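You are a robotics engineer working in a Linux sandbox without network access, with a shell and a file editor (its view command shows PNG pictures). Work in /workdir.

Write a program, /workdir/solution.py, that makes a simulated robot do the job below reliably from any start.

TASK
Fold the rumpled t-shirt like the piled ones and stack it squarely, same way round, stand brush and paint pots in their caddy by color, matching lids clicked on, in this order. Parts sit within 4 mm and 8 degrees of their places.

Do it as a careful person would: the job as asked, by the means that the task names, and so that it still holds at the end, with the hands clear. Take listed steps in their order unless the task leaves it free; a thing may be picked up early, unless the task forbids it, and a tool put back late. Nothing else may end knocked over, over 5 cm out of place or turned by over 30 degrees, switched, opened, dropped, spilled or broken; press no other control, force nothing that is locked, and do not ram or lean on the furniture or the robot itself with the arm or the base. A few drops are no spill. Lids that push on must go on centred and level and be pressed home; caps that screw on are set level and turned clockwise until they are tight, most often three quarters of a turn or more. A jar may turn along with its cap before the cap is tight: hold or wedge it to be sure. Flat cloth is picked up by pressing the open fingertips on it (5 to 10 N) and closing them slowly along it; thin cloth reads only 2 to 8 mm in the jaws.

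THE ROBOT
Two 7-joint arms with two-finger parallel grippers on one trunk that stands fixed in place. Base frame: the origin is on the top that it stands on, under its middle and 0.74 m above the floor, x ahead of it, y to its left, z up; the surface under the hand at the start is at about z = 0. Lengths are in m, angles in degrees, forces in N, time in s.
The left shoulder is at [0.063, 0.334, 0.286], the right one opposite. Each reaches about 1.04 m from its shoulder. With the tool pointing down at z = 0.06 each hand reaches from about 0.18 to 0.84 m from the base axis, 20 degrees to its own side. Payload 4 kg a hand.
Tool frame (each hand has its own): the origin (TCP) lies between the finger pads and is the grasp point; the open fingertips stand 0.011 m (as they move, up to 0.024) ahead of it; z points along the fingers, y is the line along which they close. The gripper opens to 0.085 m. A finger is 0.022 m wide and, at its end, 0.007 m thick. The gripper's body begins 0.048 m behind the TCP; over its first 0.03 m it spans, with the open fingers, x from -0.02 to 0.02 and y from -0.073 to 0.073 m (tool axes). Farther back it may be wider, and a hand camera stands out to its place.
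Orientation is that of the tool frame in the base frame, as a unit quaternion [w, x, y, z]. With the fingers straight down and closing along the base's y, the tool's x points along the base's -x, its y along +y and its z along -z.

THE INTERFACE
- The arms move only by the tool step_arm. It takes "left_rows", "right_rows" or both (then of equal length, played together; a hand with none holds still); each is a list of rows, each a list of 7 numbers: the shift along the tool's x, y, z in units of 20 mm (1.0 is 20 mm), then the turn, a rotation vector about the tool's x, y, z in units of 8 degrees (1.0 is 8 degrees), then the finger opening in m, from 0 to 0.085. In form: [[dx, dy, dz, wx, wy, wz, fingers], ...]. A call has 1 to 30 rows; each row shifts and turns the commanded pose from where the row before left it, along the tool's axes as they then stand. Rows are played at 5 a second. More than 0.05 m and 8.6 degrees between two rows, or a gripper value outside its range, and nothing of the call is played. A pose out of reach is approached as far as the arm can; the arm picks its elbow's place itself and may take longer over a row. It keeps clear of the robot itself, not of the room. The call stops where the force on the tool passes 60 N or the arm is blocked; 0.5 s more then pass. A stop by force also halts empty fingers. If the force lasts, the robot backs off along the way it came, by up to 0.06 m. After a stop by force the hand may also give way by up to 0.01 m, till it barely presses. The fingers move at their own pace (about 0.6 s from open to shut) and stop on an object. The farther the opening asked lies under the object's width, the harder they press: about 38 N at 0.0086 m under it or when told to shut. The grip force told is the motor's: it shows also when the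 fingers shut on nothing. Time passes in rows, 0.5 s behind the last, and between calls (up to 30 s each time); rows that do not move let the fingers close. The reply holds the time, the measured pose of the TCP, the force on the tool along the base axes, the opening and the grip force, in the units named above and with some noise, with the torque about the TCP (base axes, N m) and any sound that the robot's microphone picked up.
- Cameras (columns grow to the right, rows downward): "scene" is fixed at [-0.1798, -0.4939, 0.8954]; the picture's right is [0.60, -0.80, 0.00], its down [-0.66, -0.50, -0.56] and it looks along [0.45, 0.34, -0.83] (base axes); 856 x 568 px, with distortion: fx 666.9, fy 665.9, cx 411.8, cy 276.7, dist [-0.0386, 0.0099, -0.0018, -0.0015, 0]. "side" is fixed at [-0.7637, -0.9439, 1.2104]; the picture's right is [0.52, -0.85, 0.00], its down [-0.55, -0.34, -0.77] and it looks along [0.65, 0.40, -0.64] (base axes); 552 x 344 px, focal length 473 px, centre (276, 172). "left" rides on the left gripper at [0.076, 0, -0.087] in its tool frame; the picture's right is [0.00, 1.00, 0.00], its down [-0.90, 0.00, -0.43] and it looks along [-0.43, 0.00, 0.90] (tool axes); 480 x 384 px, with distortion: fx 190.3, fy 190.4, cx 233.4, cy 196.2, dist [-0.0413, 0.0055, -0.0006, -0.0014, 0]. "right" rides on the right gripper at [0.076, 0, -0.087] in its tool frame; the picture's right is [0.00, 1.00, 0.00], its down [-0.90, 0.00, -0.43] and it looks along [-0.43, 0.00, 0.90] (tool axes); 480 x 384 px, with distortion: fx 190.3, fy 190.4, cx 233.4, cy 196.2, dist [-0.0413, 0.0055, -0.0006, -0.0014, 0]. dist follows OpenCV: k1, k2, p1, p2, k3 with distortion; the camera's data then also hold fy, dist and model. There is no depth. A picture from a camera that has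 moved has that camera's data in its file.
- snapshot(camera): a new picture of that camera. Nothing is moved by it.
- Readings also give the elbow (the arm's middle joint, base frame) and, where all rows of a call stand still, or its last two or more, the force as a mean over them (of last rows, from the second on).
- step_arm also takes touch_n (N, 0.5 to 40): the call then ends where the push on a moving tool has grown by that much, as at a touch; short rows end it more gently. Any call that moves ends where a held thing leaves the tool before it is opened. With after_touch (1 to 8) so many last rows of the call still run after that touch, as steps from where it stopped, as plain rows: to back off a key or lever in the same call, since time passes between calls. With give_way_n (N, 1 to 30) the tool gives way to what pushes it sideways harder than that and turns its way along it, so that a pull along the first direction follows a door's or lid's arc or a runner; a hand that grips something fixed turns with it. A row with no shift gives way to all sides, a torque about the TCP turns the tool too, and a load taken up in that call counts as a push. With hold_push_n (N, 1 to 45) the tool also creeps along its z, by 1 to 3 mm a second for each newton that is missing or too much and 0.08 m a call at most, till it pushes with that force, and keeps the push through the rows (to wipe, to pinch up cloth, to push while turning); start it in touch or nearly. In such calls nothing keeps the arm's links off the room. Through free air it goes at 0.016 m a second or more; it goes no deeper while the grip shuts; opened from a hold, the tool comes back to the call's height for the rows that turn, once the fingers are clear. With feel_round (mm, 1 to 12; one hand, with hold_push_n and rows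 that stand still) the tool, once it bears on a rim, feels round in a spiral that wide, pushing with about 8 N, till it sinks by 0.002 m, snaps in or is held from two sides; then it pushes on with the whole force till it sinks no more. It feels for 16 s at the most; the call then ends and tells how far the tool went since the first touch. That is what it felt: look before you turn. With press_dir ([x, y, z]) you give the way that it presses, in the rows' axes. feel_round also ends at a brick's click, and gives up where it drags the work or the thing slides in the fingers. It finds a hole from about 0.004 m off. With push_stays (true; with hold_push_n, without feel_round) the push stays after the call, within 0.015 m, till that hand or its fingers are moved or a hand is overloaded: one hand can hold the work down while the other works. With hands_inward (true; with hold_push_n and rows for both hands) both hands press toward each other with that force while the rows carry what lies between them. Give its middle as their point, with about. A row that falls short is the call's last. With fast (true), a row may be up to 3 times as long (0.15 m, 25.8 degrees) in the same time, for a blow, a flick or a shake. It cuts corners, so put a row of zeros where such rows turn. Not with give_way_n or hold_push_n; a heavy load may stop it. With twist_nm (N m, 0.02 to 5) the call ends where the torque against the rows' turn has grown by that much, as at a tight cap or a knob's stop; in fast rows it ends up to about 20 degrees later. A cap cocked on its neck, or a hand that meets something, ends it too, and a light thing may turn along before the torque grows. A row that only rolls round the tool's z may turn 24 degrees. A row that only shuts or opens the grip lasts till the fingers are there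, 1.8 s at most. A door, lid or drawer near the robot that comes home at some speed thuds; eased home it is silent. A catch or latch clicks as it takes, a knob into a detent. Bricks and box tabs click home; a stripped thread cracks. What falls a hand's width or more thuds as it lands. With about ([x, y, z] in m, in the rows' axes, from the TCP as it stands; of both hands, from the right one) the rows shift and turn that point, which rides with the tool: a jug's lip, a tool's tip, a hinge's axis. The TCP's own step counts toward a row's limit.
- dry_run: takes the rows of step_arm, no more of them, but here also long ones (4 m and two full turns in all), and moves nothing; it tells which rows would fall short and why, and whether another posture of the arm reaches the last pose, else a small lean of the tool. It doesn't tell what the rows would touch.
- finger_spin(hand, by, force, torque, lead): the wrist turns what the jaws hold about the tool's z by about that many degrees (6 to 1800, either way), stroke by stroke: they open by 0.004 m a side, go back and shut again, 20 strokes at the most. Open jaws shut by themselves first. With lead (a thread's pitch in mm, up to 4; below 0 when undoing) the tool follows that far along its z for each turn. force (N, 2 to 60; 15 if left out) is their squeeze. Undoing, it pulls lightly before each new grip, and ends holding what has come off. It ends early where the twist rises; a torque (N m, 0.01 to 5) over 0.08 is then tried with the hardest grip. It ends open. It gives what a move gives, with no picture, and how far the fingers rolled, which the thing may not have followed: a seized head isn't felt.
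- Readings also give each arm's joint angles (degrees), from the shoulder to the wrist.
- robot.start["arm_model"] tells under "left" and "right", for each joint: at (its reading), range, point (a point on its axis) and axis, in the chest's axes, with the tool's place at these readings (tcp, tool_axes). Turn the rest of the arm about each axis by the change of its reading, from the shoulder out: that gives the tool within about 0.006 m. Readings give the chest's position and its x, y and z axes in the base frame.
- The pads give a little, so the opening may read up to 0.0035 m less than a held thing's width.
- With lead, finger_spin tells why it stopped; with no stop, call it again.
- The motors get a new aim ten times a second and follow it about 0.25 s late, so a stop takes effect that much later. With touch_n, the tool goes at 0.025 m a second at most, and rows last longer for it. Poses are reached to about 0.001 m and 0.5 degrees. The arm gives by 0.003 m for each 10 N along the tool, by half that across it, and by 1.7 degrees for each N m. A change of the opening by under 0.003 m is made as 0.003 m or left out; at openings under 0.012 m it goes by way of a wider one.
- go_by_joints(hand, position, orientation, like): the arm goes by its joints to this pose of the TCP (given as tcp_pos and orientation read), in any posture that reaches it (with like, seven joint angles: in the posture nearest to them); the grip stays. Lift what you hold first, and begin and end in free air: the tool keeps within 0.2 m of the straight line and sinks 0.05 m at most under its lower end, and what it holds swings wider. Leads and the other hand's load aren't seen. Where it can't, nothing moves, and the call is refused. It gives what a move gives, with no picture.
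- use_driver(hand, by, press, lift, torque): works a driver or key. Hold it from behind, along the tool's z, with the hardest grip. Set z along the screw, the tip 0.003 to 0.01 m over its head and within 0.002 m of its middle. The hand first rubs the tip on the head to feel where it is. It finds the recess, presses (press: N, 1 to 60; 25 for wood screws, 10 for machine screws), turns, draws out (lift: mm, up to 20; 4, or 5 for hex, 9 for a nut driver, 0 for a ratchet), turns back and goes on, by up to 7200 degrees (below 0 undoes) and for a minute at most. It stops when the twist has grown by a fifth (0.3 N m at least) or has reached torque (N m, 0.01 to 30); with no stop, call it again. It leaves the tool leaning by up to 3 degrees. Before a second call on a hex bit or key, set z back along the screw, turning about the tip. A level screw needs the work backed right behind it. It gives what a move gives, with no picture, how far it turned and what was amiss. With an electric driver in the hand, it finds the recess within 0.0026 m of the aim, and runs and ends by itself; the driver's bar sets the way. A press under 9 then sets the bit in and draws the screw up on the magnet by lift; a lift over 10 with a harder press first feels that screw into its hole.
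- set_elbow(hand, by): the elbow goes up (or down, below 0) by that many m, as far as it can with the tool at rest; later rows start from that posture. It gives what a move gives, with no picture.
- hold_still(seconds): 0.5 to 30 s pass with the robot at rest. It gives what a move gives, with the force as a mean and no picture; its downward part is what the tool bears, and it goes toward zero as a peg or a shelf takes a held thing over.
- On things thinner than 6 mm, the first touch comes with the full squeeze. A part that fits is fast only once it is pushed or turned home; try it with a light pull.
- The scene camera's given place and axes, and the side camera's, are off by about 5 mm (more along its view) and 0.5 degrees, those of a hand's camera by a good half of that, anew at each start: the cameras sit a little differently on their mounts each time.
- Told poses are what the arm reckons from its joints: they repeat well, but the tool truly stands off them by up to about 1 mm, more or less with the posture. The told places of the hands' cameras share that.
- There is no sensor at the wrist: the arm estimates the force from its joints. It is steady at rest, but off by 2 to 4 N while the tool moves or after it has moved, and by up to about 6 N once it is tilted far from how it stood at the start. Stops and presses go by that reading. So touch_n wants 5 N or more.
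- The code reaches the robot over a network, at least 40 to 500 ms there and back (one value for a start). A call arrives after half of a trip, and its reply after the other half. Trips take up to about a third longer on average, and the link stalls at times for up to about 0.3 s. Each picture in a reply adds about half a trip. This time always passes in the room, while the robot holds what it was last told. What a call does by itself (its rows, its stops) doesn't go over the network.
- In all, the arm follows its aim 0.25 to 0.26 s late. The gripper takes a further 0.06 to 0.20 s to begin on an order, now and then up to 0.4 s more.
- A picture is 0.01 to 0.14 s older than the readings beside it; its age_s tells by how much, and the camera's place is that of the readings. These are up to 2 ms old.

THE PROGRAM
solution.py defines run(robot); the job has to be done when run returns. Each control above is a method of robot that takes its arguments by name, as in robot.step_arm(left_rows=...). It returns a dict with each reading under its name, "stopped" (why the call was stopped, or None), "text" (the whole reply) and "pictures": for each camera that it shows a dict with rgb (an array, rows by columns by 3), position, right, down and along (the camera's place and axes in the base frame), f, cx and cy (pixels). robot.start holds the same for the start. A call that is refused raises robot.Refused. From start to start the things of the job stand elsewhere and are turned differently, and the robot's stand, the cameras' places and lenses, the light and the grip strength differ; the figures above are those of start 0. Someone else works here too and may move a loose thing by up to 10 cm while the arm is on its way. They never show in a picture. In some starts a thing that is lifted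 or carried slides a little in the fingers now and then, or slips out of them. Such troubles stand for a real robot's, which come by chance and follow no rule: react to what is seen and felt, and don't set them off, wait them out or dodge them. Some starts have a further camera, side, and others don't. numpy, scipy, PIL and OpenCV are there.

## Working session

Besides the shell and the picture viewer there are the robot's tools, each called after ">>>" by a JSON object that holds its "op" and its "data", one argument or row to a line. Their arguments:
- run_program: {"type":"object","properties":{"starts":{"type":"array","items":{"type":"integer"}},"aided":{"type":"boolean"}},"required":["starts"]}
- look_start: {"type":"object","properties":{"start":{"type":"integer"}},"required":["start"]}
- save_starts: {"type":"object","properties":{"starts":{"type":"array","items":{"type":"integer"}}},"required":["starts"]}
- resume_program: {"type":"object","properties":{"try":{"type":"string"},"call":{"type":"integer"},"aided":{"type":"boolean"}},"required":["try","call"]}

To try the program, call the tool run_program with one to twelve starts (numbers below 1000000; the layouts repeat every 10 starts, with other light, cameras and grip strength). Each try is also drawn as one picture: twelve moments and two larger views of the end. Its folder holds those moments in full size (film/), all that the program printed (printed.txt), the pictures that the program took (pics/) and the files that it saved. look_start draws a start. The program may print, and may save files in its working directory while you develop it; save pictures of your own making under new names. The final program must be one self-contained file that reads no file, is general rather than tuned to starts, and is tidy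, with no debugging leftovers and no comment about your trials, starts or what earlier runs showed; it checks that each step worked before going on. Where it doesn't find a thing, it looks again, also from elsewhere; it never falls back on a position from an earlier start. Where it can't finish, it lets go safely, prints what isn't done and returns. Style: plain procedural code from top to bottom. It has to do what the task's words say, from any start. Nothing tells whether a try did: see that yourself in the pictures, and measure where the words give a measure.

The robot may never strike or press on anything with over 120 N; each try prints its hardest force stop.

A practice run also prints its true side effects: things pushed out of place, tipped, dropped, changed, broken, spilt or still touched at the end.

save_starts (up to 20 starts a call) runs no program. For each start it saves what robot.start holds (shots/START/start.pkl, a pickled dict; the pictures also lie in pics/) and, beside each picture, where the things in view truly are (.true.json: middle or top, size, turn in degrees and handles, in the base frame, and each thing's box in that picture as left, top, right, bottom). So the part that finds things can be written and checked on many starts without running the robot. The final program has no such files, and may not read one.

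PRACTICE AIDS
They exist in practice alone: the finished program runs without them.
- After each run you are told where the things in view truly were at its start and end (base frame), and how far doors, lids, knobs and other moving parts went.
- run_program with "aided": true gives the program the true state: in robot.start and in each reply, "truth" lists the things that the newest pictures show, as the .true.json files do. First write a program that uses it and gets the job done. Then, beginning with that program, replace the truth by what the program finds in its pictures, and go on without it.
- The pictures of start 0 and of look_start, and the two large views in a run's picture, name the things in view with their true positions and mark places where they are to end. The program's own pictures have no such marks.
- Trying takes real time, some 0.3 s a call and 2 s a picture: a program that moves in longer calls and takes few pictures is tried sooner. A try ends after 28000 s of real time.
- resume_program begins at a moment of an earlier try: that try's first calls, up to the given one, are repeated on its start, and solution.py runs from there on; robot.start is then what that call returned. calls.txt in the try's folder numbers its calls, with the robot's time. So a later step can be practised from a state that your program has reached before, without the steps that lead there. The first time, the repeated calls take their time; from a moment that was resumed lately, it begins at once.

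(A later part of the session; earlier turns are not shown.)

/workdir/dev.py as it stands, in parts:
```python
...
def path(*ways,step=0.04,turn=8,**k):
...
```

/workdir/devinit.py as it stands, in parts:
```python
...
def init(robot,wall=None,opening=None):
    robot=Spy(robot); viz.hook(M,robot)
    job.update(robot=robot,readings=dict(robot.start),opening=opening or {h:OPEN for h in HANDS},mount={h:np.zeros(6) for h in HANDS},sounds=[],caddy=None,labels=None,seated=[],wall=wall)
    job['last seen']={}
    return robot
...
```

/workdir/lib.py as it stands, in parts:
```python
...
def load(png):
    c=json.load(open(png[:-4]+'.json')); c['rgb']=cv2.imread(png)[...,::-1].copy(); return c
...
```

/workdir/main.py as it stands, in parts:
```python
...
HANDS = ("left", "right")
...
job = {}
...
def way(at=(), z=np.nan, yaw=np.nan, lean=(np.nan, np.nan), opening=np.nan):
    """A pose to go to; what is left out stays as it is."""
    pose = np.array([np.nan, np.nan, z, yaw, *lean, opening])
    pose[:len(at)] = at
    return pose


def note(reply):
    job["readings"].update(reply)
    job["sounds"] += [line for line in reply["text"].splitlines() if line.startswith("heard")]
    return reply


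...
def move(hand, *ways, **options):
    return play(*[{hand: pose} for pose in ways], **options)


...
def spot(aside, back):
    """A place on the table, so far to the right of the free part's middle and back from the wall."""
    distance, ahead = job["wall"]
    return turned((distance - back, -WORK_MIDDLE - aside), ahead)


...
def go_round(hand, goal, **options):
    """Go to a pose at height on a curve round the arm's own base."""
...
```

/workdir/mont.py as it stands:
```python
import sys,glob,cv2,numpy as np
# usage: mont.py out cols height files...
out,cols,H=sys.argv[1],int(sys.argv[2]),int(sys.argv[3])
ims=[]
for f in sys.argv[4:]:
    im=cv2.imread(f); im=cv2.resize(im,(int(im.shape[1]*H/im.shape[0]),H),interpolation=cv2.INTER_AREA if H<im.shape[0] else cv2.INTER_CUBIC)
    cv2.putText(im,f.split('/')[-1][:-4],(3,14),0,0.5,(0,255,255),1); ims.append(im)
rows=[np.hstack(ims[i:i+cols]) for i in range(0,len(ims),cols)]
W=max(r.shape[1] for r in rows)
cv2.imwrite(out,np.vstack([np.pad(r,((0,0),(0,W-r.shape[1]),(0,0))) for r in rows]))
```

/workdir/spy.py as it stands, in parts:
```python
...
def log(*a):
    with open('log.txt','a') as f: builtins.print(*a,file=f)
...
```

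```bash
cd /workdir; cat > lay_view.sh <<'E'
R=runs/$1; cat $R/log.txt | cut -c1-220; python - <<EE
import cv2
R='/workdir/$R/'
for n in (5,6,7):
    im=cv2.imread(R+f'a{n}.png')
    if im is not None: cv2.imwrite(R+f'c{n}.png',im[200:460,0:200])
EE
python mont.py v/a.png 4 300 $R/c5.png $R/c7.png $R/m01.png $R/o.png; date
E
sh lay_view.sh 025_start0
```

```text
#1 t=284.0 rt=40  l[-0.0443, 0.304, 0.2713] F[0.9, -1.4, 1.0] o=0.0039/37.3 q3=-49  
[-0.0148, 0.497, 0.6651] [63.4, -25.1, -49.0, 126.8, -15.8, 90.8, 101.9]
#2 t=288.2 rt=72  l[-0.1216, 0.1403, 0.0967] F[1.8, 0.8, 1.2] o=0.0039/37.4 q3=-120  
#3 snap scene
T a5 {'centre': [-0.089, 0.217, 0.058], 'top_z': 0.09, 'own_corners': [[-0.084, 0.288, 0.012], [-0.005, 0.257, 0.007], [-0.111, 0.265, 0.066], [-0.138, 0.247, 0.042]], 'neck': [-0.062, 0.288, 0.037], 'lies_open': 0.24}
[-0.2211, 0.273, 0.5941] [-14.4, -42.1, -119.9, 118.5, -35.7, 66.3, 121.7]
#4 t=291.0 rt=99  l[-0.1457, 0.0932, 0.076] F[1.5, -0.6, 3.0] o=0.0039/37.6 q3=-123  
#5 snap scene
T a6 {'centre': [-0.113, 0.171, 0.057], 'top_z': 0.089, 'own_corners': [[-0.092, 0.267, 0.042], [-0.005, 0.228, 0.047], [-0.136, 0.216, 0.068], [-0.167, 0.207, 0.042]], 'neck': [-0.084, 0.245, 0.048], 'lies_open': 0.24}
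[-0.2431, 0.2392, 0.564] [-19.4, -47.9, -123.3, 110.2, -38.4, 68.2, 121.5]
#6 t=293.5 rt=121  l[-0.1454, 0.0926, 0.1366] F[0.9, 0.1, -0.5] o=0.04/0.1 q3=-119  
#7 t=296.2 rt=124  l[-0.094, 0.1578, 0.2799] F[-0.2, -0.3, 0.5] o=0.0851/0.0 q3=-120  
#8 snap left
MAP 1
TRUTH {'centre': [-0.112, 0.172, 0.058], 'top_z': 0.087, 'lies_open': 0.25}
OUTLINE_OF <pic> -> (([-0.1067  0.1692], 66.0375), [0.2147 0.1802])
#9 snap scene
T a7 {'centre': [-0.112, 0.172, 0.058], 'top_z': 0.087, 'own_corners': [[-0.092, 0.267, 0.042], [-0.003, 0.228, 0.048], [-0.136, 0.218, 0.068], [-0.167, 0.207, 0.042]], 'neck': [-0.083, 0.245, 0.047], 'lies_open': 0.25}
#10 t=298.9 rt=129  l[-0.1528, 0.1936, 0.1698] F[1.6, -0.5, 1.1] o=0.0851/0.0 q3=-113  
#11 snap left
#12 t=302.6 rt=133  l[-0.128, 0.1287, 0.1702] F[-0.2, 0.0, 0.7] o=0.0851/0.1 q3=-92  
#13 snap left
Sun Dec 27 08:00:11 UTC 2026
```

View /workdir/v/a.png

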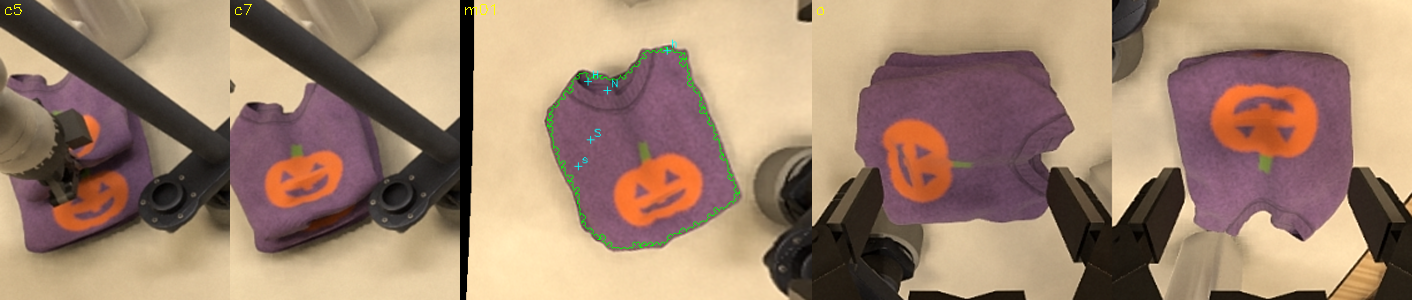

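```bash
cd /workdir; tail -2 runs/025_start0/calls.txt; cat > solution.py <<'E'
import sys; sys.path.insert(0,'/workdir')
from devinit import *
def run(robot):
    robot=init(robot,(0.576,45))
    def st(t):
        r=job['readings']; log(t,r['left_joint angles'],r['left_elbow'],r['right_joint angles'],r['right_elbow'])
    st('0')
    for h in HANDS:
        r=note(robot.set_elbow(hand=h,by=0.2)); st('up')
    move('left',way(z=0.3))
    go_round('left',way(spot(0,0.29),z=0.4,yaw=45,lean=(0,0))); st('round')
    for _ in range(2):
        r=note(robot.set_elbow(hand='left',by=0.2)); st('up')
    move('left',way(yaw=225)); st('yaw225')
    r=note(robot.set_elbow(hand='left',by=0.2)); st('up')
    move('left',way(yaw=45)); st('yaw45')
    r=note(robot.set_elbow(hand='left',by=0.2)); st('up')
    move('left',way(spot(0.1,0.11),z=0.1)); st('far')
    r=note(robot.set_elbow(hand='left',by=0.2)); st('up')
E
```

```text
105 302.6 s step_arm
106 302.9 s snapshot
```

>>> {"op": "resume_program", "data": {
  "try": "025_start0",
  "call": 101
}}

```text
start 0: the program ran to its end; ended at 326 s after 12 calls; force stops 0; side effects: none; picture: runs/026_start0/film.png
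truly, at the start (base frame, m): purple t-shirt middle [0.14, -0.099, 0.032], its own corners (two of the hem, then the upper outer ends) [[0.094, -0.18, 0.004], [0.162, -0.13, 0.001], [0.242, -0.096, 0.003], [0.052, -0.063, 0.009]], the middle of its top edge [0.165, -0.012, 0.01], 22% lying open; orange paint pot middle [0.364, -0.435, 0.028], turned -45.0 degrees; black paint pot middle [0.415, -0.486, 0.028], turned -45.0 degrees; green paint pot middle [0.313, -0.384, 0.028], turned -45.0 degrees; stencil brush middle [0.272, -0.527, 0.042], turned -45.0 degrees; orange pot lid middle [0.37, -0.537, 0.012], turned -45.0 degrees; black pot lid middle [0.262, -0.429, 0.012], turned -45.0 degrees; green pot lid middle [0.316, -0.483, 0.012], turned -45.0 degrees; paint caddy middle [0.428, -0.371, 0.018], turned -45.0 degrees; paint board middle [0.357, -0.442, 0.003], turned -45.0 degrees; orange napkin middle [0.737, -0.148, 0.014], its own corners [[0.801, -0.157, 0.001], [0.782, -0.065, 0.004], [0.633, -0.167, 0.001], [0.773, -0.258, 0.001]], 34% lying open
truly, at the end (base frame, m): purple t-shirt middle [-0.112, 0.172, 0.058], its own corners (two of the hem, then the upper outer ends) [[-0.092, 0.267, 0.042], [-0.003, 0.228, 0.048], [-0.136, 0.218, 0.068], [-0.167, 0.207, 0.042]], the middle of its top edge [-0.083, 0.245, 0.047], 25% lying open; orange paint pot middle [0.364, -0.435, 0.028], turned -45.0 degrees; black paint pot middle [0.415, -0.486, 0.028], turned -45.0 degrees; green paint pot middle [0.313, -0.384, 0.028], turned -45.0 degrees; stencil brush middle [0.272, -0.527, 0.042], turned -45.0 degrees; orange pot lid middle [0.37, -0.537, 0.012], turned -45.0 degrees; black pot lid middle [0.262, -0.429, 0.012], turned -45.0 degrees; green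 pot lid middle [0.316, -0.483, 0.012], turned -45.0 degrees; orange napkin middle [0.737, -0.148, 0.014], its own corners [[0.801, -0.157, 0.001], [0.782, -0.065, 0.004], [0.633, -0.167, 0.001], [0.773, -0.258, 0.001]], 34% lying open; paint caddy middle [0.428, -0.371, 0.018], turned -45.0 degrees; paint board middle [0.357, -0.442, 0.003], turned -45.0 degrees
```

```bash
cd /workdir; cat runs/026_start0/log.txt | cut -c1-260
```

```text
0 [24.8, 16.3, -119.8, 118.1, 14.7, 70.9, 76.1] [0.169, 0.2962, 0.6909] [-17.9, 28.2, -38.3, 77.0, 17.4, 80.6, -13.9] [0.2439, -0.3971, 0.6581]
#1 t=298.1 rt=2 {'hand': 'left', 'by': 0.2} l[-0.0939, 0.1575, 0.2796] F[-0.1, 0.4, 0.8] o=0.0851/0.1 q3=-126  ['left SHORT: row 1']
up [14.2, 12.9, -125.5, 118.2, 11.0, 69.9, 82.4] [0.15, 0.3228, 0.6968] [-17.9, 28.2, -38.3, 77.0, 17.4, 80.6, -13.9] [0.2441, -0.3959, 0.6588]
#2 t=299.5 rt=3 {'hand': 'right', 'by': 0.2} r[0.534, -0.2858, 0.2995] F[0.3, 0.0, 0.3] o=0.0848/0.0 q3=-32  ['right SHORT: row 1']
up [14.3, 12.8, -125.4, 118.2, 11.0, 69.9, 82.4] [0.1489, 0.3232, 0.6969] [-14.3, 26.8, -31.7, 77.1, 14.1, 79.9, -11.1] [0.2401, -0.3821, 0.663]
#3 t=300.5 rt=4  l[-0.0933, 0.1573, 0.3001] F[0.9, 0.2, -0.5] o=0.0851/0.1 q3=-127  
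#4 t=305.1 rt=8  l[0.3996, 0.0043, 0.4016] F[0.3, 0.0, 1.0] o=0.0851/0.1 q3=-76  
round [10.9, 37.6, -76.2, 60.1, 38.1, 105.6, 63.3] [0.3088, 0.292, 0.6229] [-14.3, 26.8, -31.7, 77.2, 14.1, 79.8, -11.1] [0.2391, -0.3821, 0.663]
#5 t=307.6 rt=11 {'hand': 'left', 'by': 0.2} l[0.3992, 0.0039, 0.4016] F[0.8, 0.3, 0.3] o=0.0851/0.1 q3=-35  ['left SHORT: row 1']
up [24.7, 25.4, -34.7, 60.8, 14.4, 97.5, 80.3] [0.2229, 0.262, 0.668] [-14.3, 26.8, -31.7, 77.2, 14.1, 79.8, -11.1] [0.2402, -0.382, 0.6629]
#6 t=309.2 rt=13 {'hand': 'left', 'by': 0.2} l[0.3991, 0.0039, 0.4017] F[-0.2, -0.4, 0.3] o=0.0851/0.1 q3=-18  ['left SHORT: row 1']
up [33.3, 23.0, -18.2, 61.3, 7.3, 96.5, 85.8] [0.199, 0.2452, 0.674] [-14.3, 26.8, -31.7, 77.2, 14.1, 79.8, -11.1] [0.2402, -0.382, 0.6629]
#7 t=314.7 rt=18  l[0.3984, 0.0036, 0.4021] F[0.4, -0.8, 0.8] o=0.0851/0.1 q3=16  
yaw225 [53.7, 21.9, 16.5, 62.2, -5.8, 96.5, -84.4] [0.158, 0.2061, 0.6761] [-14.3, 26.8, -31.7, 77.2, 14.1, 79.8, -11.1] [0.239, -0.3822, 0.663]
#8 t=315.8 rt=19 {'hand': 'left', 'by': 0.2} l[0.3985, 0.0036, 0.4021] F[0.6, -0.7, 1.0] o=0.0851/0.1 q3=16  ['left SHORT: row 1']
up [53.7, 21.9, 16.4, 62.1, -5.8, 96.5, -84.2] [0.1589, 0.2051, 0.676] [-14.3, 26.8, -31.7, 77.2, 14.1, 79.8, -11.1] [0.239, -0.3822, 0.663]
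#9 t=321.2 rt=23  l[0.3987, 0.0036, 0.402] F[1.2, 0.9, 1.0] o=0.0851/0.0 q3=-18  
yaw45 [33.7, 23.1, -17.6, 61.0, 6.9, 96.8, 86.1] [0.1989, 0.244, 0.673] [-14.3, 26.8, -31.7, 77.2, 14.1, 79.8, -11.1] [0.239, -0.3822, 0.663]
#10 t=322.3 rt=24 {'hand': 'left', 'by': 0.2} l[0.3988, 0.0035, 0.4018] F[1.4, 0.7, 0.9] o=0.0851/0.1 q3=-18  ['left SHORT: row 1']
up [33.7, 23.2, -17.5, 60.9, 6.9, 96.8, 85.9] [0.1989, 0.244, 0.673] [-14.3, 26.8, -31.7, 77.2, 14.1, 79.8, -11.1] [0.239, -0.3822, 0.663]
#11 t=325.1 rt=27  l[0.5998, 0.0608, 0.1004] F[0.8, -0.2, 0.7] o=0.0851/0.0 q3=-14  
far [19.7, 51.5, -14.3, 66.5, 12.5, 63.6, 100.7] [0.3711, 0.2249, 0.5489] [-14.3, 26.8, -31.7, 77.2, 14.1, 79.8, -11.1] [0.239, -0.3822, 0.663]
#12 t=326.3 rt=28 {'hand': 'left', 'by': 0.2} l[0.5997, 0.0607, 0.1007] F[1.1, -0.6, 1.5] o=0.0851/0.0 q3=-14  ['left SHORT: row 1']
up [19.7, 51.4, -14.2, 66.7, 12.5, 63.4, 100.6] [0.37, 0.2251, 0.55] [-14.3, 26.8, -31.7, 77.2, 14.1, 79.8, -11.1] [0.239, -0.3822, 0.663]
```

```bash
cd /workdir; python - <<'E'
import pickle,glob,numpy as np
for k in range(20):
    s=pickle.load(open(f'shots/{k}/start.pkl','rb'))
    print(k,np.round(s['left_tcp_pos'],2),np.round(s['left_joint angles']).astype(int),np.round(s['right_tcp_pos'],2),np.round(s['right_joint angles']).astype(int),s['left_orientation'][1:3])
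E
ls runs; for r in runs/022_start*; do echo $r; grep -c . $r/log.txt; done
```

```text
0 [ 0.54 -0.07  0.29] [ 40  47   1  38  -1  94 141] [ 0.41 -0.47  0.29] [  13   13   44   99  -10   72 -147] [0.0, 1.0]
1 [ 0.45 -0.08  0.35] [ 48  38   3  45  -2  97 135] [ 0.42 -0.47  0.34] [  27   14   62   92  -13   82 -143] [0.0, 1.0]
2 [ 0.54 -0.01  0.3 ] [ 32  41  -7  47   4  92 143] [ 0.07 -0.68  0.33] [-75   6  16  96  -2  78 -90] [0.0, 1.0]
3 [ 0.46 -0.06  0.37] [ 44  36  -1  43   0 100 135] [ 0.41 -0.54  0.3 ] [  -6   16   33   91   -9   76 -140] [0.0, 1.0]
4 [ 0.45 -0.09  0.26] [ 47  38   1  60  -1  82 134] [ 0.41 -0.5   0.31] [  13   13   49   94  -10   77 -143] [0.0, 1.0]
5 [ 0.46 -0.03  0.37] [ 41  32  -1  51   1  97 138] [ 0.41 -0.55  0.37] [  -9   14   32   80   -7   88 -140] [-0.001, 1.0]
6 [ 0.46 -0.05  0.37] [ 43  34  -1  47   0  99 136] [ 0.44 -0.53  0.37] [   0   19   42   77  -12   89 -140] [0.0, 1.0]
7 [ 0.37 -0.07  0.36] [ 53  28   1  60   0  92 128] [ 0.07 -0.68  0.34] [-77   5  14  94  -1  81 -89] [0.0, 1.0]
8 [ 0.46 -0.03  0.37] [ 42  33   1  50   0  98 138] [ 0.42 -0.53  0.29] [  -2   17   36   93  -10   73 -141] [0.0, 1.0]
9 [ 0.45 -0.08  0.32] [ 37  39 -23  50  14  93 126] [ 0.07 -0.68  0.34] [-77   5  14  94  -1  80 -89] [0.0, 1.0]
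10 [ 0.45 -0.07  0.37] [ 46  38   1  41   0 101 135] [ 0.36 -0.46  0.36] [  -7    1   17   96    0   83 -156] [-0.001, 1.0]
11 [ 0.45 -0.07  0.37] [ 46  37   1  42   0 101 135] [ 0.37 -0.5   0.36] [   1    6   35   91   -4   84 -146] [0.0, 1.0]
12 [ 0.46 -0.01  0.37] [ 33  31 -15  54   8  96 135] [ 0.07 -0.68  0.31] [-75   6  15  99  -2  75 -89] [0.0, 1.0]
13 [ 0.46 -0.05  0.37] [ 40  35 -10  46   6  99 133] [ 0.41 -0.54  0.29] [  -5   17   35   92  -10   74 -139] [0.0, 1.0]
14 [ 0.46 -0.05  0.37] [ 43  34   0  47   0  99 137] [ 0.36 -0.52  0.33] [ -10    6   26   96   -3   79 -145] [0.0, 1.0]
15 [ 0.46 -0.01  0.37] [ 41  30   2  55  -1  95 141] [ 0.45 -0.49  0.29] [  11   20   47   91  -15   76 -142] [0.0, 1.0]
16 [ 0.37 -0.07  0.37] [ 55  27   5  59  -2  94 130] [ 0.42 -0.62  0.27] [ -30   23   14   84   -5   74 -136] [0.0, 1.0]
17 [ 0.46 -0.03  0.37] [ 42  32   0  50   0  98 138] [ 0.06 -0.68  0.34] [-78   5  13  94  -1  80 -89] [-0.001, 1.0]
18 [ 0.46 -0.03  0.37] [ 42  33   1  49   0  98 138] [ 0.42 -0.46  0.36] [  28   15   63   86  -13   87 -144] [0.0, 1.0]
19 [ 0.46 -0.06  0.37] [ 44  36   0  44   0 100 136] [ 0.07 -0.68  0.36] [-77   5  13  91  -1  84 -90] [0.0, 1.0]
002_start5
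003_start0
004_start0
005_start0
005_start16
005_start6
005_start8
006_start6
007_start6
008_start6
009_start6
010_start6
011_start6
012_start6
013_start6
014_start0
014_start1
014_start12
014_start17
014_start2
014_start3
014_start4
014_start5
014_start6
014_start7
014_start8
014_start9
015_start0
015_start3
015_start6
016_start1
016_start2
016_start4
016_start5
017_start1
017_start2
017_start4
017_start5
017_start6
017_start8
018_start1
018_start2
018_start5
018_start6
019_start2
019_start23
019_start27
019_start29
019_start34
019_start5
020_start12
020_start16
020_start2
020_start6
021_start0
021_start1
021_start3
021_start6
021_start7
021_start9
022_start0
022_start1
022_start3
022_start7
022_start9
023_start0
024_start0
025_start0
026_start0
runs/022_start0
151
runs/022_start1
150
runs/022_start3
151
runs/022_start7
156
runs/022_start9
140
```

```bash
cd /workdir; python mont.py v/a.png 7 190 $(for s in 0 1 3 7 9; do for m in 01 02 03 04 05 06 07; do f=runs/022_start$s/m$m.png; [ -f $f ] && echo $f || echo runs/022_start0/m01.png; done; done)
```

```text
(no output)
```

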